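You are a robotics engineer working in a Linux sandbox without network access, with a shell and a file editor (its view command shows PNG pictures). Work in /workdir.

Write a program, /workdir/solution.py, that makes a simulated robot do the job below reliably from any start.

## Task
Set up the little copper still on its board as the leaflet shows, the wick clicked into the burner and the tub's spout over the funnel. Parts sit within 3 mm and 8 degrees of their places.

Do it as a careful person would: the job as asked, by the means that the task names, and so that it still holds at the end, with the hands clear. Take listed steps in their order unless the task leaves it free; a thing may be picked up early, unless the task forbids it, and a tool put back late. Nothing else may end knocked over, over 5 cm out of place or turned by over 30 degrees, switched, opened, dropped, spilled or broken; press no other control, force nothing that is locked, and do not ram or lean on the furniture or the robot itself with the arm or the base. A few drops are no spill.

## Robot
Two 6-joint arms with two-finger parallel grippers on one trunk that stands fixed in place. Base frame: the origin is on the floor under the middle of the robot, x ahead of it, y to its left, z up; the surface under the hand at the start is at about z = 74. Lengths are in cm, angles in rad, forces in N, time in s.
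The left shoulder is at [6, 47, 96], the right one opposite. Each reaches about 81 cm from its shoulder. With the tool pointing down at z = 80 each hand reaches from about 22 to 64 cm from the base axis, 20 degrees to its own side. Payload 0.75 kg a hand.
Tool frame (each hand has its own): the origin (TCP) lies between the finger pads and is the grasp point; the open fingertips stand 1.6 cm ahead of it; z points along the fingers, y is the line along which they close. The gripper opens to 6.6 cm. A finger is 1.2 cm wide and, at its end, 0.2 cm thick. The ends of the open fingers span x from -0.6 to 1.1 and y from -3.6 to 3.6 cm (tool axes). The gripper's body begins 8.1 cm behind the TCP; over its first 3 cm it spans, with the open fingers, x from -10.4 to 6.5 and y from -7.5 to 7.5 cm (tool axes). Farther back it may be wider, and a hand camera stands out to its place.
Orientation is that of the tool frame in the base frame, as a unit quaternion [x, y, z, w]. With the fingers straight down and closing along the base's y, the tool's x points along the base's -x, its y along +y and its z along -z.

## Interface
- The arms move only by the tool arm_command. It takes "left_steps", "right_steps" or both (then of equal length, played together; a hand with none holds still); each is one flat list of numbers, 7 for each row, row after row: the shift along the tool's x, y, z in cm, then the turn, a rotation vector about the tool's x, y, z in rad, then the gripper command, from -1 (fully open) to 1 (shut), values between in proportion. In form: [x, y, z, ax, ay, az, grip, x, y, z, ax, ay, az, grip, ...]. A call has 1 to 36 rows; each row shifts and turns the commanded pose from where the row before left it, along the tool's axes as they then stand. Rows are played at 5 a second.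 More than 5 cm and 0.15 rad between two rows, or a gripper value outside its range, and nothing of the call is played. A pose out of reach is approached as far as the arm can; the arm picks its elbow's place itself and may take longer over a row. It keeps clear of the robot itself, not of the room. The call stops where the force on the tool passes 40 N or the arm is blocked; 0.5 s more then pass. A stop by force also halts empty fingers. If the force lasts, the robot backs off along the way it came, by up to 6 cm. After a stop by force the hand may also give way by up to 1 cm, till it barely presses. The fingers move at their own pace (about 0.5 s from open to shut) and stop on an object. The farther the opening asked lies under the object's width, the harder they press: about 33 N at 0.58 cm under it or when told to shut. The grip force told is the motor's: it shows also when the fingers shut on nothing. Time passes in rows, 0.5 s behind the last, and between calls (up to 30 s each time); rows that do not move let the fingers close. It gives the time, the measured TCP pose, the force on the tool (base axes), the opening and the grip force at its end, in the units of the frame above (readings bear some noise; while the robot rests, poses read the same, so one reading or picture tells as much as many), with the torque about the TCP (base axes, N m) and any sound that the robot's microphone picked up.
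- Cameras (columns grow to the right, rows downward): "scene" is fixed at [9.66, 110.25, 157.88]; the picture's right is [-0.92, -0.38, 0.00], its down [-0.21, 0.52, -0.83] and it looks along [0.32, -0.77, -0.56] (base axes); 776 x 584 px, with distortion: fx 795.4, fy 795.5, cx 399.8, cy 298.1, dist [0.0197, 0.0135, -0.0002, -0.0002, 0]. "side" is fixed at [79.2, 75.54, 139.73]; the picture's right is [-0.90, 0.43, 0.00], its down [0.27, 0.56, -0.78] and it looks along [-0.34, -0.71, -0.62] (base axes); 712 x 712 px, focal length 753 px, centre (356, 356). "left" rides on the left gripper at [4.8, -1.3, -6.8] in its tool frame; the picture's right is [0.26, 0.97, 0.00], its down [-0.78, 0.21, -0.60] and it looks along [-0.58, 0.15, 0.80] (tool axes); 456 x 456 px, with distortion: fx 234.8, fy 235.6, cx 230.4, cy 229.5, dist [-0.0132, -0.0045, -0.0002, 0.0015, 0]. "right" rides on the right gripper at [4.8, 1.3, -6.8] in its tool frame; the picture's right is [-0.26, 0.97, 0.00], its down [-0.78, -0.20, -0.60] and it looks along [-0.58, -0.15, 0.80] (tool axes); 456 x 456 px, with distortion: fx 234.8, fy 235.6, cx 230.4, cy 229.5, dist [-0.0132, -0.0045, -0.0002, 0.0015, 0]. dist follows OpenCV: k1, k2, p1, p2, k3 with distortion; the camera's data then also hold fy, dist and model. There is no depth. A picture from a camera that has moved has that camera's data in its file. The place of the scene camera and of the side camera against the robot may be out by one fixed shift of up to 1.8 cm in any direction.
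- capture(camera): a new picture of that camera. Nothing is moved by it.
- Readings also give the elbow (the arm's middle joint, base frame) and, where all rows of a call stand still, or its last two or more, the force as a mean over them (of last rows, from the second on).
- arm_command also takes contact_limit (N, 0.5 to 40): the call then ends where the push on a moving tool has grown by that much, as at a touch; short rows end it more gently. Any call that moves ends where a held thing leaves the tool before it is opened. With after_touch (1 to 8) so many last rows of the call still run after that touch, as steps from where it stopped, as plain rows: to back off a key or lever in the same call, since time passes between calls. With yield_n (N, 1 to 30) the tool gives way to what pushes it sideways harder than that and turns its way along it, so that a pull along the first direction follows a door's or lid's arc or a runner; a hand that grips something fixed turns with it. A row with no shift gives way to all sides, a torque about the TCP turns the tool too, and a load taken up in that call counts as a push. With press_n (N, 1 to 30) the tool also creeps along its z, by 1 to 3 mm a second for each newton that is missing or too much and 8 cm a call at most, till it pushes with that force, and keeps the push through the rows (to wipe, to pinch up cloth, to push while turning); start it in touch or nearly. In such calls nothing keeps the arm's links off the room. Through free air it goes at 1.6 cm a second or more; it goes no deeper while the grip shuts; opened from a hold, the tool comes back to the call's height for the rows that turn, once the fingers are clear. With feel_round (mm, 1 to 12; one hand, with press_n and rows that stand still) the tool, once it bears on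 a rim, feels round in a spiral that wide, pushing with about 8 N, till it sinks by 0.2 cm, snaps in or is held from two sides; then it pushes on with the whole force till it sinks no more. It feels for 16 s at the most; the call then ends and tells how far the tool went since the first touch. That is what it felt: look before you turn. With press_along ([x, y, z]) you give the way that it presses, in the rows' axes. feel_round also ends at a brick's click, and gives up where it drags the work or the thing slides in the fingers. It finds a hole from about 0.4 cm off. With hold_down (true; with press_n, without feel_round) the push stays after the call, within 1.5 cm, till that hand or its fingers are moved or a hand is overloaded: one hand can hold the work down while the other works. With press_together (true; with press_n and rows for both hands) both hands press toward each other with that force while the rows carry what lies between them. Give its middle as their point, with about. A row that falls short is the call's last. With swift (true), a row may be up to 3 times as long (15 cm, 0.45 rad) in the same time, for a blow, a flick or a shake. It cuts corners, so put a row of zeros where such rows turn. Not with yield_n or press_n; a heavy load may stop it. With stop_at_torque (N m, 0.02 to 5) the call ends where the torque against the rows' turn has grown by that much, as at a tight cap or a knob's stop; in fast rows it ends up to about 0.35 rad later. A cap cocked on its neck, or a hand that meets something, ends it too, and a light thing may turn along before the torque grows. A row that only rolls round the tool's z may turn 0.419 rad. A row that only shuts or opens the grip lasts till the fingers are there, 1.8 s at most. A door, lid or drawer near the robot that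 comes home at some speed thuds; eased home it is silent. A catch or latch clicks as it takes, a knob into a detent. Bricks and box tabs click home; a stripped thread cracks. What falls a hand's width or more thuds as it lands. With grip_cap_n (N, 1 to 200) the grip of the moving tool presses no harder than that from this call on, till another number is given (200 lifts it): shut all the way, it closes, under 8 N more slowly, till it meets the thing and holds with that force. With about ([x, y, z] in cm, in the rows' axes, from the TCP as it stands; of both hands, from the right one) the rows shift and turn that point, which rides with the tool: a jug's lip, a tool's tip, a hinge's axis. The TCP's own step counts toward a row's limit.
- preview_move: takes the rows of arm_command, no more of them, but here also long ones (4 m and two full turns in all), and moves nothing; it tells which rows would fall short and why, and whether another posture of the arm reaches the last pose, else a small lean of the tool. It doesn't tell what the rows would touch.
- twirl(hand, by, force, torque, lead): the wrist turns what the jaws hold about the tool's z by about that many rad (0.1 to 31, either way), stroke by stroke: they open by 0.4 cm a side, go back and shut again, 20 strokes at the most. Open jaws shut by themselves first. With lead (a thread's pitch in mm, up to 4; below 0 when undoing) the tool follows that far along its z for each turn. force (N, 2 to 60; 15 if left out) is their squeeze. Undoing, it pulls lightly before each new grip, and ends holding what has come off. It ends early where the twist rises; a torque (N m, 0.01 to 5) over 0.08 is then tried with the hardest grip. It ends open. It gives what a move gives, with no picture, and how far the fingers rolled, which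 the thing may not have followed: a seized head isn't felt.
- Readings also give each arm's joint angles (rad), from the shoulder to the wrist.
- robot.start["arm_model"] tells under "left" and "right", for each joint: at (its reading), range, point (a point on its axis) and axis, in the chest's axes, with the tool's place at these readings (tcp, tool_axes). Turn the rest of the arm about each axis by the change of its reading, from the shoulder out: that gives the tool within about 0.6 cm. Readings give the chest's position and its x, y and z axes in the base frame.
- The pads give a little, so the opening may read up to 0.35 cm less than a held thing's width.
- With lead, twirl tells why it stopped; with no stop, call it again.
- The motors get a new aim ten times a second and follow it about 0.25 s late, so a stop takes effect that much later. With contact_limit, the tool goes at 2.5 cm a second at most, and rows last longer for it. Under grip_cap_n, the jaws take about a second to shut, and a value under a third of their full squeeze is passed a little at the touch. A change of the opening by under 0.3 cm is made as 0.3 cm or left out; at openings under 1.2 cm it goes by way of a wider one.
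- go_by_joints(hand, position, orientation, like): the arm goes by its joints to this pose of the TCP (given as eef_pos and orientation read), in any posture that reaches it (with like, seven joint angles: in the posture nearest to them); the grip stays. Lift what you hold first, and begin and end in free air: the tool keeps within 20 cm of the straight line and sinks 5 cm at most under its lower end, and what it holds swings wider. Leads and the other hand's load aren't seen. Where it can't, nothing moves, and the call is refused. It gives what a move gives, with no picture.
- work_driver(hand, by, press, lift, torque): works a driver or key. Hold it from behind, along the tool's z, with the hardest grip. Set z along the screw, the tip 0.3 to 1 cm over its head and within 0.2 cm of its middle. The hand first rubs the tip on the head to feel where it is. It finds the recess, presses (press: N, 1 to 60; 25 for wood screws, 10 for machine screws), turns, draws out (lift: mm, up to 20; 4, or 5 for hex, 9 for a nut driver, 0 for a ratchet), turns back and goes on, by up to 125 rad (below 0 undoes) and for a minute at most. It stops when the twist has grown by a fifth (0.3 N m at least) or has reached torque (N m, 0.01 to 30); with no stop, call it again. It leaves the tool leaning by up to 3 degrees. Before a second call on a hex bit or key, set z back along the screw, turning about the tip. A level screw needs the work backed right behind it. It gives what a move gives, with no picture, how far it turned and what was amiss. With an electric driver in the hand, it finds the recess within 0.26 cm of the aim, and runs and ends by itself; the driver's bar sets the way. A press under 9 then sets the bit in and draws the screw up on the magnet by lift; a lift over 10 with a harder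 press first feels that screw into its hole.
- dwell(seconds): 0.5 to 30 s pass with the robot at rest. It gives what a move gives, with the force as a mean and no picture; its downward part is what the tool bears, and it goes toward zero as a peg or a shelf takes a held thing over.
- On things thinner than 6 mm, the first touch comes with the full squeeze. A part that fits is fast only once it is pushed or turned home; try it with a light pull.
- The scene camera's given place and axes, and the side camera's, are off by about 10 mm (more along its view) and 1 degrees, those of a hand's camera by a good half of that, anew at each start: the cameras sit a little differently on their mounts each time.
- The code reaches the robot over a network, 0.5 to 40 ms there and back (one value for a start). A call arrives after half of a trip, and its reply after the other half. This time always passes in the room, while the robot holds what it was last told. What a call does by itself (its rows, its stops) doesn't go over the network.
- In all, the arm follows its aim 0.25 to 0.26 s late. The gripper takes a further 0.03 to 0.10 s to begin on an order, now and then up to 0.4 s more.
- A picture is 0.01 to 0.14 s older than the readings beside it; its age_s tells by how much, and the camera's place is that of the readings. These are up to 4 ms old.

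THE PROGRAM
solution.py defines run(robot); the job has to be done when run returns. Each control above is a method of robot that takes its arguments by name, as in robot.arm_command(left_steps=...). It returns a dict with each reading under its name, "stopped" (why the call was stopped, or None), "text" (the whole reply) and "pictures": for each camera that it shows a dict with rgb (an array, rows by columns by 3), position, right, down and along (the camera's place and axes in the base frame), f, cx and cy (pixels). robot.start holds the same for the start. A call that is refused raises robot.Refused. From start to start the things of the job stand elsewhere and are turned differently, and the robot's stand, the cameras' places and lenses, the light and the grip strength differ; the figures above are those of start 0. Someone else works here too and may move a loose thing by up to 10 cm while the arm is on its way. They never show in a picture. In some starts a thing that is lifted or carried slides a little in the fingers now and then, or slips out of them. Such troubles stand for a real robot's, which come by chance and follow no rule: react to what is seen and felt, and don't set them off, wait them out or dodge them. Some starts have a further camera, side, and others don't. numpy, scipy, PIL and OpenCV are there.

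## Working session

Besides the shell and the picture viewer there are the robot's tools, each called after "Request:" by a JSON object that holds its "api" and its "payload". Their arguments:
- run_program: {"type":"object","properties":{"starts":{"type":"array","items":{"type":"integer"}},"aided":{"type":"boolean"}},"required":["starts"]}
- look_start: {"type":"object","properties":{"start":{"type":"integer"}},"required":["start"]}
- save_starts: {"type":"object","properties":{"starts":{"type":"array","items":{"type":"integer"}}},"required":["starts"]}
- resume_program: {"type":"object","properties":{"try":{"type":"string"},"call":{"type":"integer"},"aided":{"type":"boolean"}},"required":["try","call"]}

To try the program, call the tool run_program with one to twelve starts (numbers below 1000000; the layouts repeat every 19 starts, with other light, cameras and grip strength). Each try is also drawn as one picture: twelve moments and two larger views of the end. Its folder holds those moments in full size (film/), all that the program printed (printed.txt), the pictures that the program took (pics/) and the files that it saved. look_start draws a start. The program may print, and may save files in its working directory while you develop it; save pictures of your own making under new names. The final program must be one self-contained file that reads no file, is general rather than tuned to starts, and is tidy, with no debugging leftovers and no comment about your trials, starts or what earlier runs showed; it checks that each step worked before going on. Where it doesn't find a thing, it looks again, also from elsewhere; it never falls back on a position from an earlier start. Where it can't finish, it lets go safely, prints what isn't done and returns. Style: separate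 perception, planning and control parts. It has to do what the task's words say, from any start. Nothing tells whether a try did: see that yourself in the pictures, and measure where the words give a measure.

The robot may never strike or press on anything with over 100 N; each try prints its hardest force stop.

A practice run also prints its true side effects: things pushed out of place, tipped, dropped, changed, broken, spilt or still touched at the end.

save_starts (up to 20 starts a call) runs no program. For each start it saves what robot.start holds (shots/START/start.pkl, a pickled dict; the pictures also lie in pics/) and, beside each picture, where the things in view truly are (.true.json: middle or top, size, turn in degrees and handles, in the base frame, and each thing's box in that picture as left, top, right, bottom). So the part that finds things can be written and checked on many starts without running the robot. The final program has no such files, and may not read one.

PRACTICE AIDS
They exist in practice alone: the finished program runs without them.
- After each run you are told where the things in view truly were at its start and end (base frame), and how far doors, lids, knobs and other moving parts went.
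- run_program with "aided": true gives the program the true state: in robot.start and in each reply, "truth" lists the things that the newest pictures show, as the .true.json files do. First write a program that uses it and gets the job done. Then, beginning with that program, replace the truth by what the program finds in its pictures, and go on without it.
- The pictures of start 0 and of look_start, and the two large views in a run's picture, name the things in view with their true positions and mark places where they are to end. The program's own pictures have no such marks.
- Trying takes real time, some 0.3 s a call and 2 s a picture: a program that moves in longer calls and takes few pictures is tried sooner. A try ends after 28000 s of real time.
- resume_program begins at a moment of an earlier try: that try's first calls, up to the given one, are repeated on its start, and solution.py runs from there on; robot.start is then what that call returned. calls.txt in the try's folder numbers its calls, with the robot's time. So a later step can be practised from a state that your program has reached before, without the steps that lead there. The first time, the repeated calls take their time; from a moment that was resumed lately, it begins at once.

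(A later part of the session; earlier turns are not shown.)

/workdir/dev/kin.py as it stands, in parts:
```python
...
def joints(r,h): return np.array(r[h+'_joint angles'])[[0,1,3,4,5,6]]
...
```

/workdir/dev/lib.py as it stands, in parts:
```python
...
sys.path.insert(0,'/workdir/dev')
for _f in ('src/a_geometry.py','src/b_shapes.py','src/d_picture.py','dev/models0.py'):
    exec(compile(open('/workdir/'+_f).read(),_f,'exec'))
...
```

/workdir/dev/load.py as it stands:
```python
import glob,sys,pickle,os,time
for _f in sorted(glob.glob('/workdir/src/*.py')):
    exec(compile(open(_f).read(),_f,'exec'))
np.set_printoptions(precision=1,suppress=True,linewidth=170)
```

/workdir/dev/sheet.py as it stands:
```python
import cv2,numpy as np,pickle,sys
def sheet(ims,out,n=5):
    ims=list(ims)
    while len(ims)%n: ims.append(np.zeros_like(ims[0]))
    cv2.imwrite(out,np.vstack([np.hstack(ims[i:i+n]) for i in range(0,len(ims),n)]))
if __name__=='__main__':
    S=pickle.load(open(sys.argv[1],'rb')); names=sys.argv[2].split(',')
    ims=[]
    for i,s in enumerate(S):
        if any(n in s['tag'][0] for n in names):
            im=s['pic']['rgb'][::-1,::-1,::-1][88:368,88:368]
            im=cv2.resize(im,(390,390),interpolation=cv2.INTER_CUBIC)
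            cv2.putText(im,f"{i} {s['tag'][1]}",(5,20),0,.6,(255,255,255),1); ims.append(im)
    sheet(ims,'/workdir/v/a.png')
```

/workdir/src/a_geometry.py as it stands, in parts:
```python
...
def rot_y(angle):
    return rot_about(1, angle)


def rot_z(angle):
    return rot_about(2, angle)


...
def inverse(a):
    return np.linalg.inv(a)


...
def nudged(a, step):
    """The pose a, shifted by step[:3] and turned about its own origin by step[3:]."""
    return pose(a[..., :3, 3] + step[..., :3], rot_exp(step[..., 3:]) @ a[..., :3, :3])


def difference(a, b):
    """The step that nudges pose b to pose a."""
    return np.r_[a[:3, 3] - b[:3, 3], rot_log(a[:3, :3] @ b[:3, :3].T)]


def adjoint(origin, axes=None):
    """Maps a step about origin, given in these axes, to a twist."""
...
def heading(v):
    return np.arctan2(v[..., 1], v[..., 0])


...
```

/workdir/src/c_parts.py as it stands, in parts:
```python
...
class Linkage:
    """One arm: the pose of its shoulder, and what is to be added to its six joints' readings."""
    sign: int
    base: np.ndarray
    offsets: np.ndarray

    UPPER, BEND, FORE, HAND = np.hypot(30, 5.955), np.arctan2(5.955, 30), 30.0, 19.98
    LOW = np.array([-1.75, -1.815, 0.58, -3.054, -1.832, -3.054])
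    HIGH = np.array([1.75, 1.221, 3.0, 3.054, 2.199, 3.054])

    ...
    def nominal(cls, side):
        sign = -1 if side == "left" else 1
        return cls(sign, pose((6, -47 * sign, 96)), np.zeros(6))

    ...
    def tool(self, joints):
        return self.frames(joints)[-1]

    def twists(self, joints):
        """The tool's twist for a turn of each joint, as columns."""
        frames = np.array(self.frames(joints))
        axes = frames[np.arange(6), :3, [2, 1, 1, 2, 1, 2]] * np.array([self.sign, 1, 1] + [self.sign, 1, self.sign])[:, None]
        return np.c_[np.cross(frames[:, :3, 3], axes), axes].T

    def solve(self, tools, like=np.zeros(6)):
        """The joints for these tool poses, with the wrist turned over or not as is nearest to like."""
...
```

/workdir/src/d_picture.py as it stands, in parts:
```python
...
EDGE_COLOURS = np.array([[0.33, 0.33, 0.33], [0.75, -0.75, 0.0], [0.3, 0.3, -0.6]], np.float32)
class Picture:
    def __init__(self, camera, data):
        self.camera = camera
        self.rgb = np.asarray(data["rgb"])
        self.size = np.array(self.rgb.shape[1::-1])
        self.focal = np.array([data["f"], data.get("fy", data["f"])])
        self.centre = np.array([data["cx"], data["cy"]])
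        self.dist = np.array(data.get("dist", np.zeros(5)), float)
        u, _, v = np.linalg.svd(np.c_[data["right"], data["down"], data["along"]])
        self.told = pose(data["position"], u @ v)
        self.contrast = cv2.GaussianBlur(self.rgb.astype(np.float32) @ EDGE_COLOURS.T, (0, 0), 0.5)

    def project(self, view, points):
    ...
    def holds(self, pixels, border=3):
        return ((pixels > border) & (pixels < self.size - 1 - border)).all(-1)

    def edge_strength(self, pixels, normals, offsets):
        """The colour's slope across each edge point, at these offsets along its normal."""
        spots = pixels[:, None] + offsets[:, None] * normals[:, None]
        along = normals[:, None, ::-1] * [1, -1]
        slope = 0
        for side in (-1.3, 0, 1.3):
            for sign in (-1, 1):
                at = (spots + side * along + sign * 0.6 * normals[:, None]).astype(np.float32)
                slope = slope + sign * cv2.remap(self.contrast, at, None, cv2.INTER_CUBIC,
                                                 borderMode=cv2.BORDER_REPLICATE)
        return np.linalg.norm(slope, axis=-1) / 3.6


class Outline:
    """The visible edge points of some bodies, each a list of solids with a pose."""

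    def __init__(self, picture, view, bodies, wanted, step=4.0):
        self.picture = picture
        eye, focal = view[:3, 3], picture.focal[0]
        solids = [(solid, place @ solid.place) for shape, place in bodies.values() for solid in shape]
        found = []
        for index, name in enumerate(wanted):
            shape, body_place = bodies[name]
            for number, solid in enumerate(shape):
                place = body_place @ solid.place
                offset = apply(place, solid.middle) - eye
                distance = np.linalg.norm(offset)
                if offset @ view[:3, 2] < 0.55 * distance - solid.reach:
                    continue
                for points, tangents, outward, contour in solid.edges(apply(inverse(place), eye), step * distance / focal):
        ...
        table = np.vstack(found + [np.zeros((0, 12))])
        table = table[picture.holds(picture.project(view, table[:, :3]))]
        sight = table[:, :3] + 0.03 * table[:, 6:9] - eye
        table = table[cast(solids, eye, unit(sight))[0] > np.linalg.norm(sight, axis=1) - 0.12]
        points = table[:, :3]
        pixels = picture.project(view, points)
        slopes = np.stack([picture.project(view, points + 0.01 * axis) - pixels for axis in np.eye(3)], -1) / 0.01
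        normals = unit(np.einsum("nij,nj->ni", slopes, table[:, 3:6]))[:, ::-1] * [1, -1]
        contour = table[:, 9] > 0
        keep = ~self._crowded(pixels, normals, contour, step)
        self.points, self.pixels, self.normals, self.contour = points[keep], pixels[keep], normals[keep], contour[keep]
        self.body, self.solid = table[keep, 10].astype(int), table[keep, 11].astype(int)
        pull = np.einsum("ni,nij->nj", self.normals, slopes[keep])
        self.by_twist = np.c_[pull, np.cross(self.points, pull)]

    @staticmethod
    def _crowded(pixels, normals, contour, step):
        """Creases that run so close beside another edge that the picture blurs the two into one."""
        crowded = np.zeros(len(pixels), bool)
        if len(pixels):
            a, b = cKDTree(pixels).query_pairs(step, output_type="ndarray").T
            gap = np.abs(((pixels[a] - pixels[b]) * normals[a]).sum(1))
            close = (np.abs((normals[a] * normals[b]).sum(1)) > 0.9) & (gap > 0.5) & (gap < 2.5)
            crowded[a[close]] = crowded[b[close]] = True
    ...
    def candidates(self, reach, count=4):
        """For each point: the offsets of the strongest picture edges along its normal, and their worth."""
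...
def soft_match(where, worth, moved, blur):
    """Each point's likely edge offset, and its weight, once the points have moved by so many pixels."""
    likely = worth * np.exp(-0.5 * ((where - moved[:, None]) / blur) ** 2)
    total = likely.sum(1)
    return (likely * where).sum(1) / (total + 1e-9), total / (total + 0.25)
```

Request:
{"api": "run_program", "payload": {"starts": [19,20,21,22,23,24,25,26,27,28], "aided": true}}

```text
start 19: the program ran to its end; ended at 21 s after 23 calls; force stops 0; side effects: none; picture: runs/016_start19/film.png
truly, at the start (base frame, cm): still board middle [53.0, 5.0, 75.5], turned -90.0 degrees; spirit burner middle [42.5, 47.9, 75.3], turned 29.0 degrees; iron trivet middle [45.8, 27.8, 77.1], turned -105.0 degrees; copper boiler middle [61.6, 29.0, 78.4], turned -88.0 degrees; mash sieve middle [66.6, 11.0, 75.6], turned -98.0 degrees; copper helmet middle [51.6, 43.9, 77.3], turned -105.0 degrees; oak pillar middle [64.6, -38.1, 78.3], turned 83.0 degrees; cooling tub middle [61.6, -27.6, 77.9], turned -1.0 degrees; copper coil middle [65.1, -7.6, 78.2], turned 12.0 degrees; swan neck pipe middle [35.2, -1.8, 79.5], turned -88.0 degrees; dial thermometer middle [39.6, 15.7, 75.7], turned 118.0 degrees; blue flask middle [62.5, -17.8, 76.8], turned 169.0 degrees; small funnel middle [44.1, -20.7, 75.5], turned 142.0 degrees; wick plug middle [34.2, 31.1, 75.0], turned 54.0 degrees; pipe holder middle [35.1, 1.2, 76.5], turned -88.0 degrees
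truly, at the end (base frame, cm): still board middle [53.0, 5.0, 75.5], turned -90.0 degrees; spirit burner middle [42.5, 47.9, 75.3], turned 29.0 degrees; iron trivet middle [45.8, 27.8, 77.1], turned -105.0 degrees; copper boiler middle [61.6, 29.0, 78.4], turned -88.0 degrees; mash sieve middle [66.6, 11.0, 75.6], turned -98.0 degrees; copper helmet middle [51.6, 43.9, 77.3], turned -105.0 degrees; oak pillar middle [64.6, -38.1, 78.3], turned 83.0 degrees; cooling tub middle [61.6, -27.6, 77.9], turned -1.0 degrees; copper coil middle [65.1, -7.6, 78.2], turned 12.0 degrees; swan neck pipe middle [35.2, -1.8, 79.5], turned -88.0 degrees; dial thermometer middle [39.6, 15.7, 75.7], turned 118.0 degrees; blue flask middle [62.5, -17.8, 76.8], turned 169.0 degrees; small funnel middle [44.1, -20.7, 75.5], turned 142.0 degrees; wick plug middle [34.2, 31.1, 75.0], turned 54.0 degrees

start 20: the program ran to its end; ended at 21 s after 23 calls; force stops 0; side effects: none; picture: runs/016_start20/film.png
truly, at the start (base frame, cm): still board middle [46.5, 0.9, 75.5], turned -80.0 degrees; spirit burner middle [40.2, 40.0, 75.3], turned 130.0 degrees; iron trivet middle [38.3, 24.7, 77.1], turned -107.0 degrees; copper boiler middle [52.1, 25.5, 78.4], turned -90.0 degrees; mash sieve middle [62.1, 31.5, 75.6], turned -24.0 degrees; copper helmet middle [51.0, 38.5, 77.3], turned 92.0 degrees; oak pillar middle [42.4, -24.8, 78.3], turned 155.0 degrees; cooling tub middle [54.7, -25.8, 77.9], turned 17.0 degrees; copper coil middle [51.8, -40.8, 78.2], turned 129.0 degrees; swan neck pipe middle [31.1, -9.2, 79.5], turned -89.0 degrees; dial thermometer middle [60.7, -0.7, 75.7], turned 30.0 degrees; blue flask middle [33.5, -38.5, 76.8], turned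 -57.0 degrees; small funnel middle [40.8, -34.2, 75.5], turned 69.0 degrees; wick plug middle [40.0, 32.9, 75.0], turned 158.0 degrees; pipe holder middle [31.1, -6.1, 76.5], turned -89.0 degrees; leaflet middle [77.4, 1.1, 87.3], turned -83.0 degrees
truly, at the end (base frame, cm): still board middle [46.5, 0.9, 75.5], turned -80.0 degrees; spirit burner middle [40.2, 40.0, 75.3], turned 130.0 degrees; iron trivet middle [38.3, 24.7, 77.1], turned -107.0 degrees; copper boiler middle [52.1, 25.5, 78.4], turned -90.0 degrees; mash sieve middle [62.1, 31.5, 75.6], turned -24.0 degrees; copper helmet middle [51.0, 38.5, 77.3], turned 92.0 degrees; oak pillar middle [42.4, -24.8, 78.3], turned 155.0 degrees; cooling tub middle [54.7, -25.8, 77.9], turned 17.0 degrees; copper coil middle [51.8, -40.8, 78.2], turned 129.0 degrees; swan neck pipe middle [31.1, -9.2, 79.5], turned -89.0 degrees; dial thermometer middle [60.7, -0.7, 75.7], turned 30.0 degrees; blue flask middle [33.5, -38.5, 76.8], turned -57.0 degrees; small funnel middle [40.8, -34.2, 75.5], turned 69.0 degrees; wick plug middle [40.0, 32.9, 75.0], turned 158.0 degrees; pipe holder middle [31.1, -6.1, 76.5], turned -89.0 degrees

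start 21: the program ran to its end; ended at 22 s after 23 calls; force stops 0; side effects: none; picture: runs/016_start21/film.png
truly, at the start (base frame, cm): still board middle [47.5, 4.9, 75.5], turned -89.0 degrees; spirit burner middle [53.6, 25.4, 75.3], turned -166.0 degrees; iron trivet middle [41.8, 28.8, 77.1], turned -163.0 degrees; copper boiler middle [63.1, 39.5, 78.4], turned 45.0 degrees; mash sieve middle [39.0, 54.2, 75.6], turned -135.0 degrees; copper helmet middle [44.2, 41.7, 77.3], turned 51.0 degrees; oak pillar middle [58.7, -27.5, 78.3], turned -18.0 degrees; cooling tub middle [56.3, -17.1, 77.9], turned -168.0 degrees; copper coil middle [39.1, -40.0, 78.2], turned 157.0 degrees; swan neck pipe middle [30.8, -4.1, 79.5], turned -90.0 degrees; dial thermometer middle [59.4, 0.7, 75.7], turned 30.0 degrees; blue flask middle [34.0, -27.4, 76.8], turned -66.0 degrees; small funnel middle [37.8, -17.7, 75.5], turned -22.0 degrees; wick plug middle [57.8, 17.7, 75.0], turned 45.0 degrees; pipe holder middle [30.8, -1.1, 76.5], turned -90.0 degrees
truly, at the end (base frame, cm): still board middle [47.5, 4.9, 75.5], turned -89.0 degrees; spirit burner middle [53.6, 25.4, 75.3], turned -166.0 degrees; iron trivet middle [41.8, 28.8, 77.1], turned -163.0 degrees; copper boiler middle [63.1, 39.5, 78.4], turned 45.0 degrees; mash sieve middle [39.0, 54.2, 75.6], turned -135.0 degrees; copper helmet middle [44.2, 41.7, 77.3], turned 51.0 degrees; oak pillar middle [58.7, -27.5, 78.3], turned -18.0 degrees; cooling tub middle [56.3, -17.1, 77.9], turned -168.0 degrees; copper coil middle [39.1, -40.0, 78.2], turned 157.0 degrees; swan neck pipe middle [30.8, -4.1, 79.5], turned -90.0 degrees; dial thermometer middle [59.4, 0.7, 75.7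], turned 30.0 degrees; blue flask middle [34.0, -27.4, 76.8], turned -66.0 degrees; small funnel middle [37.8, -17.7, 75.5], turned -22.0 degrees; wick plug middle [57.8, 17.7, 75.0], turned 45.0 degrees

start 22: the program ran to its end; ended at 21 s after 23 calls; force stops 0; side effects: none; picture: runs/016_start22/film.png
truly, at the start (base frame, cm): still board middle [46.2, 2.2, 75.5], turned 87.0 degrees; spirit burner middle [34.5, 42.6, 75.3], turned 109.0 degrees; iron trivet middle [37.0, 28.2, 77.1], turned 94.0 degrees; copper boiler middle [55.7, 28.3, 78.4], turned 155.0 degrees; mash sieve middle [38.9, 51.4, 75.6], turned -25.0 degrees; copper helmet middle [58.9, 45.3, 77.3], turned 161.0 degrees; oak pillar middle [49.4, -27.7, 78.3], turned -178.0 degrees; cooling tub middle [35.9, -45.5, 77.9], turned 120.0 degrees; copper coil middle [64.8, -25.3, 78.2], turned 86.0 degrees; swan neck pipe middle [30.7, 0.0, 79.5], turned -87.0 degrees; dial thermometer middle [62.8, 13.2, 75.7], turned -31.0 degrees; blue flask middle [40.5, -20.2, 76.8], turned 79.0 degrees; small funnel middle [49.4, -18.6, 75.5], turned -101.0 degrees; wick plug middle [62.8, 4.2, 75.0], turned 1.0 degrees; pipe holder middle [30.5, 3.0, 76.5], turned -87.0 degrees
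truly, at the end (base frame, cm): still board middle [46.2, 2.2, 75.5], turned 87.0 degrees; spirit burner middle [34.5, 42.6, 75.3], turned 109.0 degrees; iron trivet middle [37.0, 28.2, 77.1], turned 94.0 degrees; copper boiler middle [55.7, 28.3, 78.4], turned 155.0 degrees; mash sieve middle [38.9, 51.4, 75.6], turned -25.0 degrees; copper helmet middle [58.9, 45.3, 77.3], turned 161.0 degrees; oak pillar middle [49.4, -27.7, 78.3], turned -178.0 degrees; cooling tub middle [35.9, -45.5, 77.9], turned 120.0 degrees; copper coil middle [64.8, -25.3, 78.2], turned 86.0 degrees; swan neck pipe middle [30.7, 0.0, 79.5], turned -87.0 degrees; dial thermometer middle [62.8, 13.2, 75.7], turned -31.0 degrees; blue flask middle [40.5, -20.2, 76.8], turned 79.0 degrees; small funnel middle [49.4, -18.6, 75.5], turned -101.0 degrees; wick plug middle [62.8, 4.2, 75.0], turned 1.0 degrees

start 23: the program ran to its end; ended at 22 s after 23 calls; force stops 0; side effects: none; picture: runs/016_start23/film.png
truly, at the start (base frame, cm): still board middle [52.6, 3.0, 75.5], turned -97.0 degrees; spirit burner middle [43.6, 51.6, 75.3], turned -84.0 degrees; iron trivet middle [43.2, 29.3, 77.1], turned -138.0 degrees; copper boiler middle [59.9, 41.1, 78.4], turned -91.0 degrees; mash sieve middle [34.8, 45.5, 75.6], turned -82.0 degrees; copper helmet middle [54.8, 53.7, 77.3], turned -59.0 degrees; oak pillar middle [55.9, -33.6, 78.3], turned -1.0 degrees; cooling tub middle [33.1, -27.0, 77.9], turned -58.0 degrees; copper coil middle [44.8, -19.2, 78.2], turned -87.0 degrees; swan neck pipe middle [28.6, 0.4, 79.5], turned -90.0 degrees; dial thermometer middle [53.1, 31.7, 75.7], turned 9.0 degrees; blue flask middle [49.0, -37.2, 76.8], turned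 -2.0 degrees; small funnel middle [36.3, 14.6, 75.5], turned -117.0 degrees; wick plug middle [30.3, 30.3, 75.0], turned -38.0 degrees; pipe holder middle [28.6, 3.4, 76.5], turned -90.0 degrees; leaflet middle [78.4, 7.3, 87.3], turned -96.0 degrees
truly, at the end (base frame, cm): still board middle [52.6, 3.0, 75.5], turned -97.0 degrees; spirit burner middle [43.6, 51.6, 75.3], turned -84.0 degrees; iron trivet middle [43.2, 29.3, 77.1], turned -138.0 degrees; copper boiler middle [59.9, 41.1, 78.4], turned -91.0 degrees; mash sieve middle [34.8, 45.5, 75.6], turned -82.0 degrees; copper helmet middle [54.8, 53.7, 77.3], turned -59.0 degrees; oak pillar middle [55.9, -33.6, 78.3], turned -1.0 degrees; cooling tub middle [33.1, -27.0, 77.9], turned -58.0 degrees; copper coil middle [44.8, -19.2, 78.2], turned -87.0 degrees; swan neck pipe middle [28.6, 0.4, 79.5], turned -90.0 degrees; dial thermometer middle [53.1, 31.7, 75.7], turned 9.0 degrees; blue flask middle [49.0, -37.2, 76.8], turned -2.0 degrees; small funnel middle [36.3, 14.6, 75.5], turned -117.0 degrees; wick plug middle [30.3, 30.3, 75.0], turned -38.0 degrees

start 24: the program ran to its end; ended at 22 s after 23 calls; force stops 0; side effects: none; picture: runs/016_start24/film.png
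truly, at the start (base frame, cm): still board middle [50.0, 0.4, 75.5], turned -92.0 degrees; spirit burner middle [50.6, 41.7, 75.3], turned 118.0 degrees; iron trivet middle [33.4, 30.5, 77.1], turned -19.0 degrees; copper boiler middle [51.3, 25.8, 78.4], turned -135.0 degrees; mash sieve middle [65.9, 48.6, 75.6], turned 16.0 degrees; copper helmet middle [63.5, 39.8, 77.3], turned -112.0 degrees; oak pillar middle [41.8, -33.1, 78.3], turned -20.0 degrees; cooling tub middle [54.4, -25.3, 77.9], turned 32.0 degrees; copper coil middle [62.0, -10.5, 78.2], turned -174.0 degrees; swan neck pipe middle [31.6, -6.2, 79.5], turned -91.0 degrees; dial thermometer middle [36.0, 12.7, 75.7], turned 27.0 degrees; blue flask middle [30.2, -24.9, 76.8], turned 6.0 degrees; small funnel middle [43.0, -19.6, 75.5], turned -129.0 degrees; wick plug middle [37.2, -7.7, 75.0], turned 38.0 degrees; pipe holder middle [31.6, -3.1, 76.5], turned -91.0 degrees
truly, at the end (base frame, cm): still board middle [50.0, 0.4, 75.5], turned -92.0 degrees; spirit burner middle [50.6, 41.7, 75.3], turned 118.0 degrees; iron trivet middle [33.4, 30.5, 77.1], turned -19.0 degrees; copper boiler middle [51.3, 25.8, 78.4], turned -135.0 degrees; mash sieve middle [65.9, 48.6, 75.6], turned 16.0 degrees; copper helmet middle [63.5, 39.8, 77.3], turned -112.0 degrees; oak pillar middle [41.8, -33.1, 78.3], turned -20.0 degrees; cooling tub middle [54.4, -25.3, 77.9], turned 32.0 degrees; copper coil middle [62.0, -10.5, 78.2], turned -174.0 degrees; swan neck pipe middle [31.6, -6.2, 79.5], turned -91.0 degrees; dial thermometer middle [36.0, 12.7, 75.7], turned 27.0 degrees; blue flask middle [30.2, -24.9, 76.8], turned 6.0 degrees; small funnel middle [43.0, -19.6, 75.5], turned -129.0 degrees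; wick plug middle [37.2, -7.7, 75.0], turned 38.0 degrees

start 25: the program ran to its end; ended at 21 s after 23 calls; force stops 0; side effects: none; picture: runs/016_start25/film.png
truly, at the start (base frame, cm): still board middle [45.7, 1.4, 75.5], turned 98.0 degrees; spirit burner middle [33.9, 54.4, 75.3], turned -135.0 degrees; iron trivet middle [38.8, 35.3, 77.1], turned -105.0 degrees; copper boiler middle [57.2, 25.7, 78.4], turned 178.0 degrees; mash sieve middle [34.7, 45.1, 75.6], turned -176.0 degrees; copper helmet middle [68.3, 47.3, 77.3], turned 58.0 degrees; oak pillar middle [41.1, -22.9, 78.3], turned 7.0 degrees; cooling tub middle [56.3, -27.3, 77.9], turned 76.0 degrees; copper coil middle [64.0, 13.8, 78.2], turned -107.0 degrees; swan neck pipe middle [30.8, -3.9, 79.5], turned -92.0 degrees; dial thermometer middle [46.9, 23.4, 75.7], turned -14.0 degrees; blue flask middle [64.5, -16.5, 76.8], turned -85.0 degrees; small funnel middle [33.5, -24.4, 75.5], turned -111.0 degrees; wick plug middle [50.9, 51.3, 75.0], turned 39.0 degrees; pipe holder middle [30.9, -0.8, 76.5], turned -92.0 degrees
truly, at the end (base frame, cm): still board middle [45.7, 1.4, 75.5], turned 98.0 degrees; spirit burner middle [33.9, 54.4, 75.3], turned -135.0 degrees; iron trivet middle [38.8, 35.3, 77.1], turned -105.0 degrees; copper boiler middle [57.2, 25.7, 78.4], turned 178.0 degrees; mash sieve middle [34.7, 45.1, 75.6], turned -176.0 degrees; copper helmet middle [68.3, 47.3, 77.3], turned 58.0 degrees; oak pillar middle [41.1, -22.9, 78.3], turned 7.0 degrees; cooling tub middle [56.3, -27.3, 77.9], turned 76.0 degrees; copper coil middle [64.0, 13.8, 78.2], turned -107.0 degrees; swan neck pipe middle [30.8, -3.9, 79.5], turned -92.0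 degrees; dial thermometer middle [46.9, 23.4, 75.7], turned -14.0 degrees; blue flask middle [64.5, -16.5, 76.8], turned -85.0 degrees; small funnel middle [33.5, -24.4, 75.5], turned -111.0 degrees; wick plug middle [50.9, 51.3, 75.0], turned 39.0 degrees

start 26: the program ran to its end; ended at 22 s after 23 calls; force stops 0; side effects: none; picture: runs/016_start26/film.png
truly, at the start (base frame, cm): still board middle [50.0, 0.1, 75.5], turned -95.0 degrees; spirit burner middle [38.4, 46.4, 75.3], turned -92.0 degrees; iron trivet middle [34.8, 36.5, 77.1], turned -10.0 degrees; copper boiler middle [53.0, 36.0, 78.4], turned -90.0 degrees; mash sieve middle [68.1, 30.0, 75.6], turned 128.0 degrees; copper helmet middle [51.6, 49.9, 77.3], turned -77.0 degrees; oak pillar middle [30.0, -21.3, 78.3], turned -102.0 degrees; cooling tub middle [48.3, -29.0, 77.9], turned -179.0 degrees; copper coil middle [32.8, -39.5, 78.2], turned -111.0 degrees; swan neck pipe middle [32.0, 0.7, 79.5], turned -98.0 degrees; dial thermometer middle [60.9, 20.6, 75.7], turned -152.0 degrees; blue flask middle [37.5, -27.2, 76.8], turned 107.0 degrees; small funnel middle [37.2, -20.0, 75.5], turned -107.0 degrees; wick plug middle [37.9, 27.0, 75.0], turned 93.0 degrees; pipe holder middle [32.4, 3.7, 76.5], turned -98.0 degrees
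truly, at the end (base frame, cm): still board middle [50.0, 0.1, 75.5], turned -95.0 degrees; spirit burner middle [38.4, 46.4, 75.3], turned -92.0 degrees; iron trivet middle [34.8, 36.5, 77.1], turned -10.0 degrees; copper boiler middle [53.0, 36.0, 78.4], turned -90.0 degrees; mash sieve middle [68.1, 30.0, 75.6], turned 128.0 degrees; copper helmet middle [51.6, 49.9, 77.3], turned -77.0 degrees; oak pillar middle [30.0, -21.3, 78.3], turned -102.0 degrees; cooling tub middle [48.3, -29.0, 77.9], turned -179.0 degrees; copper coil middle [32.8, -39.5, 78.2], turned -111.0 degrees; swan neck pipe middle [32.0, 0.7, 79.5], turned -98.0 degrees; dial thermometer middle [60.9, 20.6, 75.7], turned -152.0 degrees; blue flask middle [37.5, -27.2, 76.8], turned 107.0 degrees; small funnel middle [37.2, -20.0, 75.5], turned -107.0 degrees; wick plug middle [37.9, 27.0, 75.0], turned 93.0 degrees

start 27: the program ran to its end; ended at 21 s after 23 calls; force stops 0; side effects: none; picture: runs/016_start27/film.png
truly, at the start (base frame, cm): still board middle [44.8, 2.5, 75.5], turned -89.0 degrees; spirit burner middle [29.1, 44.2, 75.3], turned 96.0 degrees; iron trivet middle [36.3, 30.1, 77.1], turned -164.0 degrees; copper boiler middle [52.3, 27.2, 78.4], turned -87.0 degrees; mash sieve middle [41.2, 56.8, 75.6], turned -174.0 degrees; copper helmet middle [54.6, 40.4, 77.3], turned 9.0 degrees; oak pillar middle [41.9, -23.8, 78.3], turned -32.0 degrees; cooling tub middle [57.5, -8.0, 77.9], turned -87.0 degrees; copper coil middle [48.6, -40.4, 78.2], turned 103.0 degrees; swan neck pipe middle [33.6, 0.2, 79.5], turned -89.0 degrees; dial thermometer middle [45.4, 46.5, 75.7], turned 18.0 degrees; blue flask middle [60.0, -25.5, 76.8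], turned -42.0 degrees; small funnel middle [41.7, -31.7, 75.5], turned -136.0 degrees; wick plug middle [31.6, 19.6, 75.9], turned 134.0 degrees; pipe holder middle [33.5, 3.3, 76.5], turned -89.0 degrees
truly, at the end (base frame, cm): still board middle [44.8, 2.5, 75.5], turned -89.0 degrees; spirit burner middle [29.1, 44.2, 75.3], turned 96.0 degrees; iron trivet middle [36.3, 30.1, 77.1], turned -164.0 degrees; copper boiler middle [52.3, 27.2, 78.4], turned -87.0 degrees; mash sieve middle [41.2, 56.8, 75.6], turned -174.0 degrees; copper helmet middle [54.6, 40.4, 77.3], turned 9.0 degrees; oak pillar middle [41.9, -23.8, 78.3], turned -32.0 degrees; cooling tub middle [57.5, -8.0, 77.9], turned -87.0 degrees; copper coil middle [48.6, -40.4, 78.2], turned 103.0 degrees; swan neck pipe middle [33.6, 0.2, 79.5], turned -89.0 degrees; dial thermometer middle [45.4, 46.5, 75.7], turned 18.0 degrees; blue flask middle [60.0, -25.5, 76.8], turned -42.0 degrees; small funnel middle [41.7, -31.7, 75.5], turned -136.0 degrees; wick plug middle [31.6, 19.6, 75.9], turned 134.0 degrees

start 28: the program ran to its end; ended at 21 s after 23 calls; force stops 0; side effects: none; picture: runs/016_start28/film.png
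truly, at the start (base frame, cm): still board middle [46.2, -3.1, 75.5], turned -96.0 degrees; spirit burner middle [31.5, 48.2, 75.3], turned 91.0 degrees; iron trivet middle [50.2, 50.4, 77.1], turned -179.0 degrees; copper boiler middle [55.1, 26.8, 78.4], turned 10.0 degrees; mash sieve middle [44.2, 39.4, 75.6], turned -94.0 degrees; copper helmet middle [62.8, 43.7, 77.3], turned 32.0 degrees; oak pillar middle [59.3, -14.0, 78.3], turned -24.0 degrees; cooling tub middle [61.7, -33.2, 77.9], turned -11.0 degrees; copper coil middle [28.7, -40.0, 78.2], turned 14.0 degrees; swan neck pipe middle [28.9, -6.0, 79.5], turned -91.0 degrees; dial thermometer middle [29.5, 9.8, 76.5], turned -83.0 degrees; blue flask middle [50.2, -39.4, 76.8], turned -75.0 degrees; small funnel middle [36.1, -24.5, 75.5], turned 24.0 degrees; wick plug middle [29.7, 25.2, 75.0], turned -105.0 degrees; pipe holder middle [28.9, -2.9, 76.5], turned -91.0 degrees; leaflet middle [77.0, 4.6, 87.3], turned -89.0 degrees
truly, at the end (base frame, cm): still board middle [46.2, -3.1, 75.5], turned -96.0 degrees; spirit burner middle [31.5, 48.2, 75.3], turned 91.0 degrees; iron trivet middle [50.2, 50.4, 77.1], turned -179.0 degrees; copper boiler middle [55.1, 26.8, 78.4], turned 10.0 degrees; mash sieve middle [44.2, 39.4, 75.6], turned -94.0 degrees; copper helmet middle [62.8, 43.7, 77.3], turned 32.0 degrees; oak pillar middle [59.3, -14.0, 78.3], turned -24.0 degrees; cooling tub middle [61.7, -33.2, 77.9], turned -11.0 degrees; copper coil middle [28.7, -40.0, 78.2], turned 14.0 degrees; swan neck pipe middle [28.9, -6.0, 79.5], turned -91.0 degrees; dial thermometer middle [29.5, 9.8, 76.5], turned -83.0 degrees; blue flask middle [50.2, -39.4, 76.8], turned -75.0 degrees; small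 funnel middle [36.1, -24.5, 75.5], turned 24.0 degrees; wick plug middle [29.7, 25.2, 75.0], turned -105.0 degrees
```

```bash
cd /workdir; python - <<'E'
import pickle,numpy as np,cv2,sys
sys.path.insert(0,'dev'); from sheet import sheet
np.set_printoptions(precision=2,suppress=True)
D=pickle.load(open('runs/016_start23/survey.pkl','rb'))
print([ (s['side'],s['width'][s['side']], None if s['truth'] is None else len(s['truth'])) for s in D['shots']])
print(D['shots'][0]['truth'][0]); print(len(D['last']['truth']), len(D['start']['truth']))
sheet([cv2.resize(s['pic']['rgb'][::-1,::-1,::-1],(325,325),interpolation=cv2.INTER_AREA) for s in D['shots']],'v/a.png',4)
E
```

```text
[('left', 6.59, 14), ('left', 3.5, 15), ('left', 6.59, 16), ('left', 1.01, 14), ('right', 6.59, 14), ('right', 3.5, 15), ('right', 6.59, 16), ('right', 0.99, 14)]
{'name': 'still board', 'centre': [52.6, 3.0, 75.5], 'size': [30.0, 13.0, 3.0], 'yaw': -97.0, 'tilt': 0, 'foot_top_z': [74.0, 77.0]}
14 16
```

View /workdir/v/a.png

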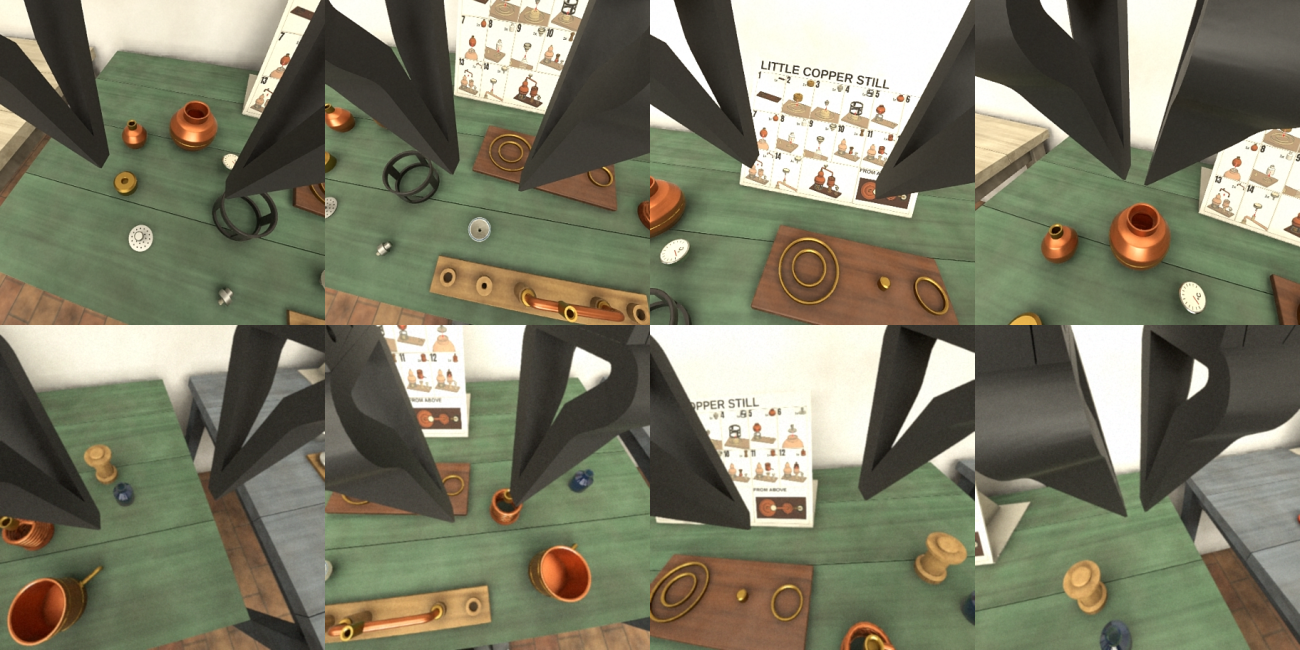

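```bash
cd /workdir; python - <<'E'
s=open('src/d_picture.py').read()
s=s.replace('''        self.contrast = cv2.GaussianBlur(self.rgb.astype(np.float32) @ EDGE_COLOURS.T, (0, 0), 0.5)
''','''        self.contrast = cv2.GaussianBlur(self.rgb.astype(np.float32) @ EDGE_COLOURS.T, (0, 0), 0.5)
''')
s=s.replace('''        return np.linalg.norm(slope, axis=-1) / 3.6

''','''        return np.linalg.norm(slope, axis=-1) / 3.6

    @cached_property
    def edge_maps(self):
        """For eight directions of the normal: how clearly an edge runs through each pixel, from 0 to 1."""
        slopes = np.stack([cv2.Sobel(self.contrast, -1, *order) for order in ((1, 0), (0, 1))], -1) / 8
        normals = rot_z(np.arange(8) * np.pi / 8)[:, :2, 0].T.astype(np.float32)
        across = np.sqrt(((slopes @ normals) ** 2).sum(2))
        clear = np.maximum(across - np.roll(across, 4, axis=-1), 0)
        return clear / (clear + 5)

    def edge_nearness(self, pixels, normals, radius):
        """For sets of edge points: how clear an edge with the same normal lies within about radius pixels."""
        size = 2 * int(radius) + 1
        maps = cv2.GaussianBlur(cv2.dilate(self.edge_maps, np.ones((size, size))), (0, 0), 0.3 + radius / 2)
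        x, y = np.moveaxis(np.clip(pixels + 0.5, 0, self.size - 1).astype(int), -1, 0)
        return np.where(self.holds(pixels, 0), maps[y, x, np.round(heading(normals) * 8 / np.pi).astype(int) % 8], 0.3)

''')
a=s.index('        contour = table[:, 9] > 0');b=s.index('    @staticmethod')
s=s[:a]+'''        normals *= np.where(np.einsum("ni,nij,nj->n", normals, slopes, table[:, 6:9]) < 0, -1, 1)[:, None]
        contour = table[:, 9] > 0
        keep = ~self._crowded(pixels, normals, contour, step)
        self.pixels, self.normals, self.contour = pixels[keep], normals[keep], contour[keep]
        self.body, self.solid = table[keep, 10].astype(int), table[keep, 11].astype(int)
        levers = points[keep] - np.array([bodies[name][1][:3, 3] for name in wanted])[self.body]
        slopes = np.concatenate([slopes[keep], np.cross(levers[:, None], slopes[keep]),
                                 (self.normals * self.contour[:, None])[..., None]], -1)
        owner = self.body[:, None] == np.arange(len(wanted))
        self.moves = (slopes[:, :, None] * owner[:, None, :, None]).reshape(len(slopes), 2, 7 * len(wanted))
        self.rates = np.einsum("ni,nik->nk", self.normals, self.moves)

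'''+s[b:]
s=s.replace('''    """The visible edge points of some bodies, each a list of solids with a pose."""''','''    """The visible edge points of the wanted bodies; each body is a list of solids with a pose.

    moves tells how each point's pixel follows seven numbers for each wanted body: its shift, its turn,
    and by how many pixels it looks fatter than it is. rates is the part of that along the point's normal.
    """''')
open('src/d_picture.py','w').write(s)
E
cat > src/e_belief.py <<'E'

# =====================================================================================
# Perception: one Kalman filter for the arms' true shape, the cameras' mounts and the things' poses
# =====================================================================================


class Belief:
    """A tree of frames: things ride on the table (None), on a hand (its side's name) or on another thing."""

    SHOULDER = (0.6, 0.6, 0.5, 0.006, 0.006, 0.006)
    OFFSETS = (0.008, 0.01, 0.012, 0.03, 0.03, 0.03)
    SLACK = np.array([1.5, 2.5, 2.5, 3.5, 3.5, 3.5]) * 1e-3
    MOUNT = (0.5, 0.5, 0.6, 0.009, 0.009, 0.009)

    def __init__(self):
        self.value, self.parent, self.block, self.shape = {}, {}, {}, {}
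        self.joints = {}
        self.cov = np.zeros((0, 0))

    def put(self, name, value, spread, parent=None):
        """Sets a frame anew; spread is its uncertainty along and about its own axes."""
        if name not in self.block:
            self.block[name] = slice(len(self.cov), len(self.cov) + 6)
            self.cov = np.pad(self.cov, (0, 6))
        self.value[name], self.parent[name] = value, parent
        self.cov[self.block[name]] = self.cov[:, self.block[name]] = 0
        self.loosen(name, spread)

    def loosen(self, name, spread, axes=np.eye(6)):
        self.cov[self.block[name], self.block[name]] += (axes * np.square(spread)) @ axes.T

    def add_arm(self, side, joints, mount):
        self.joints[side] = joints
        self.put((side, "shoulder"), Linkage.nominal(side).base, self.SHOULDER)
        self.put((side, "offsets"), np.zeros(6), self.OFFSETS)
        self.put((side, "slack"), np.zeros(6), self.SLACK)
        self.put((side, "camera"), mount, self.MOUNT, side)

    def add_thing(self, name, place, spread, parent=None):
        self.put(name, inverse(self.pose(parent)) @ place, spread, parent)
        self.shape[name] = SHAPES[name]

    def move_arm(self, side, joints, width):
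        """The joints' slack changes the more, the farther they turn."""
        kept = np.exp(-np.abs(joints - self.joints[side]) / 0.25)
        block = self.block[side, "slack"]
        self.value[side, "slack"] = self.value[side, "slack"] * kept
        self.cov[block] *= kept[:, None]
        self.cov[:, block] *= kept
        self.loosen((side, "slack"), self.SLACK * np.sqrt(1 - kept ** 2))
        self.joints[side] = joints
        for sign, shape in FINGERS.items():
            self.put((side, sign), pose((0, sign * width / 2, 0)), (0, 0.02, 0, 0, 0, 0), side)
            self.shape[side, sign] = shape

    def hand_over(self, name, parent):
        """Lets a thing ride on another frame from now on."""
        place, block = self.pose(name), self.block[name]
        change = np.eye(len(self.cov))
        change[block] = inverse(adjoint(place[:3, 3], place[:3, :3])) @ (self.slopes(name) - self.slopes(parent))
        self.cov = change @ self.cov @ change.T
        self.value[name], self.parent[name] = inverse(self.pose(parent)) @ place, parent

    def linkage(self, side):
        return replace(Linkage.nominal(side), base=self.value[side, "shoulder"],
                       offsets=self.value[side, "offsets"] + self.value[side, "slack"])

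    def pose(self, name):
        if name in SIDES:
            return self.linkage(name).tool(self.joints[name])
        return pose() if name is None else self.pose(self.parent[name]) @ self.value[name]

    def root(self, name):
        """The hand that carries a thing, or else the thing on the table that does."""
        return name if self.parent.get(name) is None else self.root(self.parent[name])

    def things(self):
        return [name for name in self.shape if name in SHAPES]

    def bodies(self):
        """Everything that can hide something or be in the way, as shapes with poses."""
        bodies = {name: (shape, self.pose(name)) for name, shape in self.shape.items()}
        for side in SIDES:
            frames = self.linkage(side).frames(self.joints[side])
            bodies.update({(side, "upper"): (LIMB, frames[1]), (side, "fore"): (LIMB, frames[2]),
                           (side, "palm"): (PALMS[side], frames[5])})
        return bodies

    def slopes(self, name):
        """How a frame's twist follows from a change of the filter's state."""
        if name is None:
            return np.zeros((6, len(self.cov)))
        if name in SIDES:
            result = self.slopes((name, "shoulder"))
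            for part in ("offsets", "slack"):
                result[:, self.block[name, part]] = self.linkage(name).twists(self.joints[name])
            return result
        result, place = self.slopes(self.parent[name]), self.pose(name)
        result[:, self.block[name]] = adjoint(place[:3, 3], place[:3, :3])
        return result

    def relative(self, name, other):
        """How a frame's step against another frame follows from a change of the state."""
        return inverse(adjoint(self.pose(name)[:3, 3])) @ (self.slopes(name) - self.slopes(other))

    def doubt(self, name, other):
        """The standard deviation of a frame's origin against another frame, in its worst direction."""
        slopes = self.relative(name, other)[:3]
        return np.sqrt(np.linalg.eigvalsh(slopes @ self.cov @ slopes.T)[-1])

    def learn(self, slopes, noise, weights, pull):
        """Takes in a measurement of slopes @ state + noise, given in information form."""
        reach = self.cov @ slopes.T
        gain = reach @ inverse(np.eye(len(slopes)) + weights @ (slopes @ reach + noise))
        self.cov = self.cov - gain @ weights @ reach.T
        self.cov = (self.cov + self.cov.T) / 2
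        state = gain @ pull
        for name, value in self.value.items():
            step = state[self.block[name]]
            self.value[name] = value + step if value.ndim == 1 else value @ nudged(pose(), step)
E
cat > src/f_tracker.py <<'E'


class Fit:
    """Lays the edges of some bodies onto a picture's, as far as the belief's doubts allow."""

    NOISE = np.array([0.015, 0.015, 0.015, 0.002, 0.002, 0.002, 0.3])
    FEWEST = 12

    def __init__(self, belief, picture, names):
        self.belief, self.picture = belief, picture
        camera = (picture.side, "camera")
        self.view = belief.pose(camera)
        self.bodies = {name: body for name, body in belief.bodies().items() if name != (picture.side, "palm")}
        self.names, self.scores = list(names), {}
        self.outline = self._outline(np.zeros(7 * len(names)))
        if len(self.outline.pixels) < self.FEWEST:
            return
        self.slopes = np.vstack([np.pad(belief.relative(name, camera), ((0, 1), (0, 0))) for name in names])
        self.noise = np.diag(np.tile(self.NOISE ** 2, len(names)))
        self.spread = self.slopes @ belief.cov @ self.slopes.T + self.noise
        self.steps = self._search()
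        for blur in (2.2, 1.4, 0.9):
            self._refine(blur)
        for index, name in enumerate(names):
            own = (self.outline.body == index) & self.outline.contour
            if own.sum() >= self.FEWEST:
                self.scores[name] = self.weight[own].mean()

    def _outline(self, steps):
        moved = {name: (self.bodies[name][0], nudged(self.bodies[name][1], step[:6]))
                 for name, step in zip(self.names, steps.reshape(-1, 7))}
        return Outline(self.picture, self.view, {**self.bodies, **moved}, self.names)

    def _search(self):
        """Tries many likely steps, then ever finer changes of the best ones."""
        outline, dice = self.outline, np.random.default_rng(0)
        values, vectors = np.linalg.eigh(self.spread)
        root = vectors * np.sqrt(np.maximum(values, 0))
        _, sizes, axes = np.linalg.svd(outline.rates @ root / np.sqrt(len(outline.rates)), full_matrices=False)
        if sizes[0] < 1.0:
            return np.zeros(len(root))
        root, sizes = root @ axes[sizes > 0.5].T, sizes[sizes > 0.5]
        some = dice.permutation(len(outline.pixels))[:250]
        moves = (outline.moves[some] @ root).reshape(-1, len(sizes)).T
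        trials = 1.3 * dice.normal(size=(2000, len(sizes)))
        for radius in np.geomspace(np.clip(sizes[0] / 3, 1.5, 6), 0.8, 7):
            pixels = outline.pixels[some] + (trials @ moves).reshape(len(trials), -1, 2)
            nearness = self.picture.edge_nearness(pixels, outline.normals[some], radius).mean(1)
            best = trials[np.argsort(0.5 * (trials ** 2).sum(1) - 70 * nearness)[:50]]
            trials = np.repeat(best, 12, axis=0)
            trials = np.r_[best, trials + np.minimum(0.7 * radius / sizes, 0.6) * dice.normal(size=trials.shape)]
        return root @ best[0]

    def _refine(self, blur):
        self.outline = self._outline(self.steps)
        where, worth = self.outline.candidates(round(2.5 * blur + 1))
        drawn = self.outline.rates @ (self.steps * np.tile([1, 1, 1, 1, 1, 1, 0], len(self.names)))
        for _ in range(4):
            target, self.weight = soft_match(where, worth, self.outline.rates @ self.steps - drawn, blur)
            self.target = target + drawn
            weights, pull = self._information(self.weight / blur ** 2)
            self.steps = self.spread @ np.linalg.solve(np.eye(len(pull)) + weights @ self.spread, pull)

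    def _information(self, weight):
        weighted = self.outline.rates.T * weight
        return weighted @ self.outline.rates, weighted @ self.target

    def commit(self, least=0.5):
        """Teaches the belief what the bodies show that fit well enough; returns their names."""
        good = [name for name, score in self.scores.items() if score >= least]
        if good:
            used = np.isin(self.outline.body, [self.names.index(name) for name in good])
            self.belief.learn(self.slopes, self.noise, *self._information(self.weight * used))
        return good
E
sed -i 's/def __init__(self, camera, data):/def __init__(self, side, data):/; s/self.camera = camera/self.side = side/' src/d_picture.py
cat > dev/util.py <<'E'
exec(open('/workdir/dev/load.py').read())
sys.path.insert(0,'/workdir/dev')
from sheet import sheet
SHORT={'plug':'wick'}
def truth_poses(T):
    out={}
    for t in T:
        n=t['name'].split()[-1]; n=SHORT.get(n,n)
        if n not in SHAPES: continue
        c=np.array(t['centre']); R=rot_z(t['yaw']*DEG); p=np.r_[c[:2],t['foot_top_z'][0]]
        if n=='tub': p=p-2.1*R[:,0]
        if n=='leaflet': p=p-9.65*R[:,1]; p[2]=74
        if n=='wick' and t['tilt']: R=R@rot_y(t['tilt']*DEG); p=c-1.3*R[:,2]
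        out[n]=pose(p,R)
    return out
def draw(pic,o,centre=None,half=228,zoom=1.4,gain=1.,r=12):
    im=cv2.convertScaleAbs(pic.rgb[...,::-1].copy(),alpha=gain)
    if centre is None: centre=pic.size/2
    M=np.array([[-zoom,0,zoom*(half+centre[0])],[0,-zoom,zoom*(half+centre[1])]],float)
    im=cv2.warpAffine(im,M,(int(2*half*zoom),)*2,flags=cv2.INTER_CUBIC)
    if o is not None:
      for p,c in zip(o.pixels,o.contour):
        q=M[:,:2]@p+M[:,2]
        if (q>-5).all() and (q<2*half*zoom+5).all(): cv2.circle(im,tuple((q*16).astype(int).tolist()),r,(255,255,0) if c else (255,0,255),-1,cv2.LINE_AA,4)
    return im
def overlay(B,pic,names=None,**k):
    bodies={n:b for n,b in B.bodies().items() if n!=(pic.side,'palm')}
    return draw(pic,Outline(pic,B.pose((pic.side,'camera')),bodies,names or list(B.shape)),**k)
def jr(r,h): return np.array(r[h+'_joint angles'])[[0,1,3,4,5,6]]
E
cat > dev/t1.py <<'E'
exec(open('/workdir/dev/util.py').read())
ims=[]
for k in range(19,29):
    D=pickle.load(open(f'/workdir/runs/016_start{k}/survey.pkl','rb')); st=D['start']; B=Belief(); M={}
    for h in SIDES:
        M[h]=inverse(Linkage.nominal(h).tool(jr(st,h)))@Picture(h,st['pictures'][h]).told; B.add_arm(h,jr(st,h),M[h]); B.move_arm(h,jr(st,h),6.6)
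    line=''
    t0=time.time()
    for s in D['shots']:
        h=s['side']; pic=Picture(h,s['pic']); B.move_arm(h,B.joints[h],s['width'][h])
        f=Fit(B,pic,[(h,1),(h,-1)]); f.commit(); line+=' '+'/'.join('%.2f'%v for v in f.scores.values())
    print(k,line,[difference(B.value[h,'camera'],M[h])*[10,10,10,1e3,1e3,1e3] for h in SIDES],round(time.time()-t0,1))
    for i in (1,4):
        s=D['shots'][i];h=s['side'];B.move_arm(h,B.joints[h],s['width'][h]); ims.append(overlay(B,Picture(h,s['pic']),[(h,1),(h,-1)],zoom=.57,gain=1.4))
sheet(ims,'/workdir/v/a.png',5)
E
python dev/t1.py
```

```text
19  0.79/0.74 0.74/0.76 0.79/0.78 0.79/0.77 0.78/0.74 0.77/0.78 0.78/0.78 0.77/0.79 [array([ 1.2, -2. , -1.6, -2.7, -8.6, 14.4]), array([-6.5, -1.3,  7.7, -8.6, -7.5, -2.8])] 0.5
20  0.78/0.73 0.76/0.76 0.79/0.76 0.79/0.78 0.78/0.76 0.78/0.78 0.80/0.80 0.78/0.79 [array([-7.1, -2. ,  0. ,  3.1, 11.3, 15.7]), array([ 1.6, -5.1,  4. ,  3.4,  3.1, -8.5])] 0.4
21  0.78/0.74 0.73/0.77 0.79/0.79 0.78/0.77 0.79/0.74 0.79/0.79 0.78/0.79 0.78/0.77 [array([-2.1,  1.7, -4.7,  7.2,  3.5, -2.3]), array([-3.9, -4.2,  9.4,  2. , -3.9, -3.8])] 0.5
22  0.78/0.76 0.79/0.78 0.79/0.79 0.80/0.79 0.78/0.75 0.75/0.79 0.80/0.80 0.78/0.79 [array([-1.8,  4.7, -6.8, -1.4,  2. ,  6. ]), array([-0.1, -0.8, -3.6, -3. ,  3.6, -9.8])] 0.4
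23  0.80/0.79 0.78/0.79 0.80/0.80 0.79/0.78 0.79/0.76 0.77/0.78 0.80/0.80 0.78/0.79 [array([ 0.7,  0.7,  7.3,  2.8, -3.2, -2.1]), array([  2.6,  -1.8,   0.7,  -4.8, -11.8,   4.5])] 0.4
24  0.78/0.78 0.77/0.74 0.79/0.79 0.78/0.76 0.79/0.77 0.77/0.78 0.79/0.79 0.78/0.79 [array([-0.4, -1.1, -0.6,  9.6, -0.8, 14.7]), array([-8.1,  2.1, -1.3, -5.4, -3.5, -0.4])] 0.4
25  0.77/0.74 0.75/0.78 0.79/0.78 0.79/0.77 0.78/0.76 0.76/0.78 0.78/0.79 0.78/0.77 [array([-7.5, -1.2, -6.6,  9.3, -8.2, -0.6]), array([ -5.2,   2.3,   3.6,   7. ,  -6.2, -12.4])] 0.4
26  0.79/0.79 0.79/0.76 0.80/0.77 0.79/0.78 0.77/0.76 0.79/0.78 0.79/0.79 0.79/0.79 [array([ 1.4, -2.9, -0.2,  6.9, -5. ,  6.3]), array([ 4.6, -4.4, -3.8, -1.6,  4.5, -6.8])] 0.4
27  0.77/0.49 0.79/0.79 0.78/0.79 0.80/0.79 0.78/0.77 0.79/0.79 0.80/0.80 0.79/0.77 [array([-10.7,   5.6,   9.7,   5.9,  -8.6,   0.3]), array([-6.7, -3.6,  7.9, -2.9,  1.6, -5.8])] 0.6
28  0.78/0.79 0.78/0.77 0.79/0.77 0.78/0.77 0.78/0.76 0.78/0.79 0.80/0.79 0.78/0.77 [array([ 1.2, -5.1,  5.1,  4.4, -1.4, -7.3]), array([-4.9,  1.9,  5.5,  1.5, -3.2, -6.4])] 0.4
```

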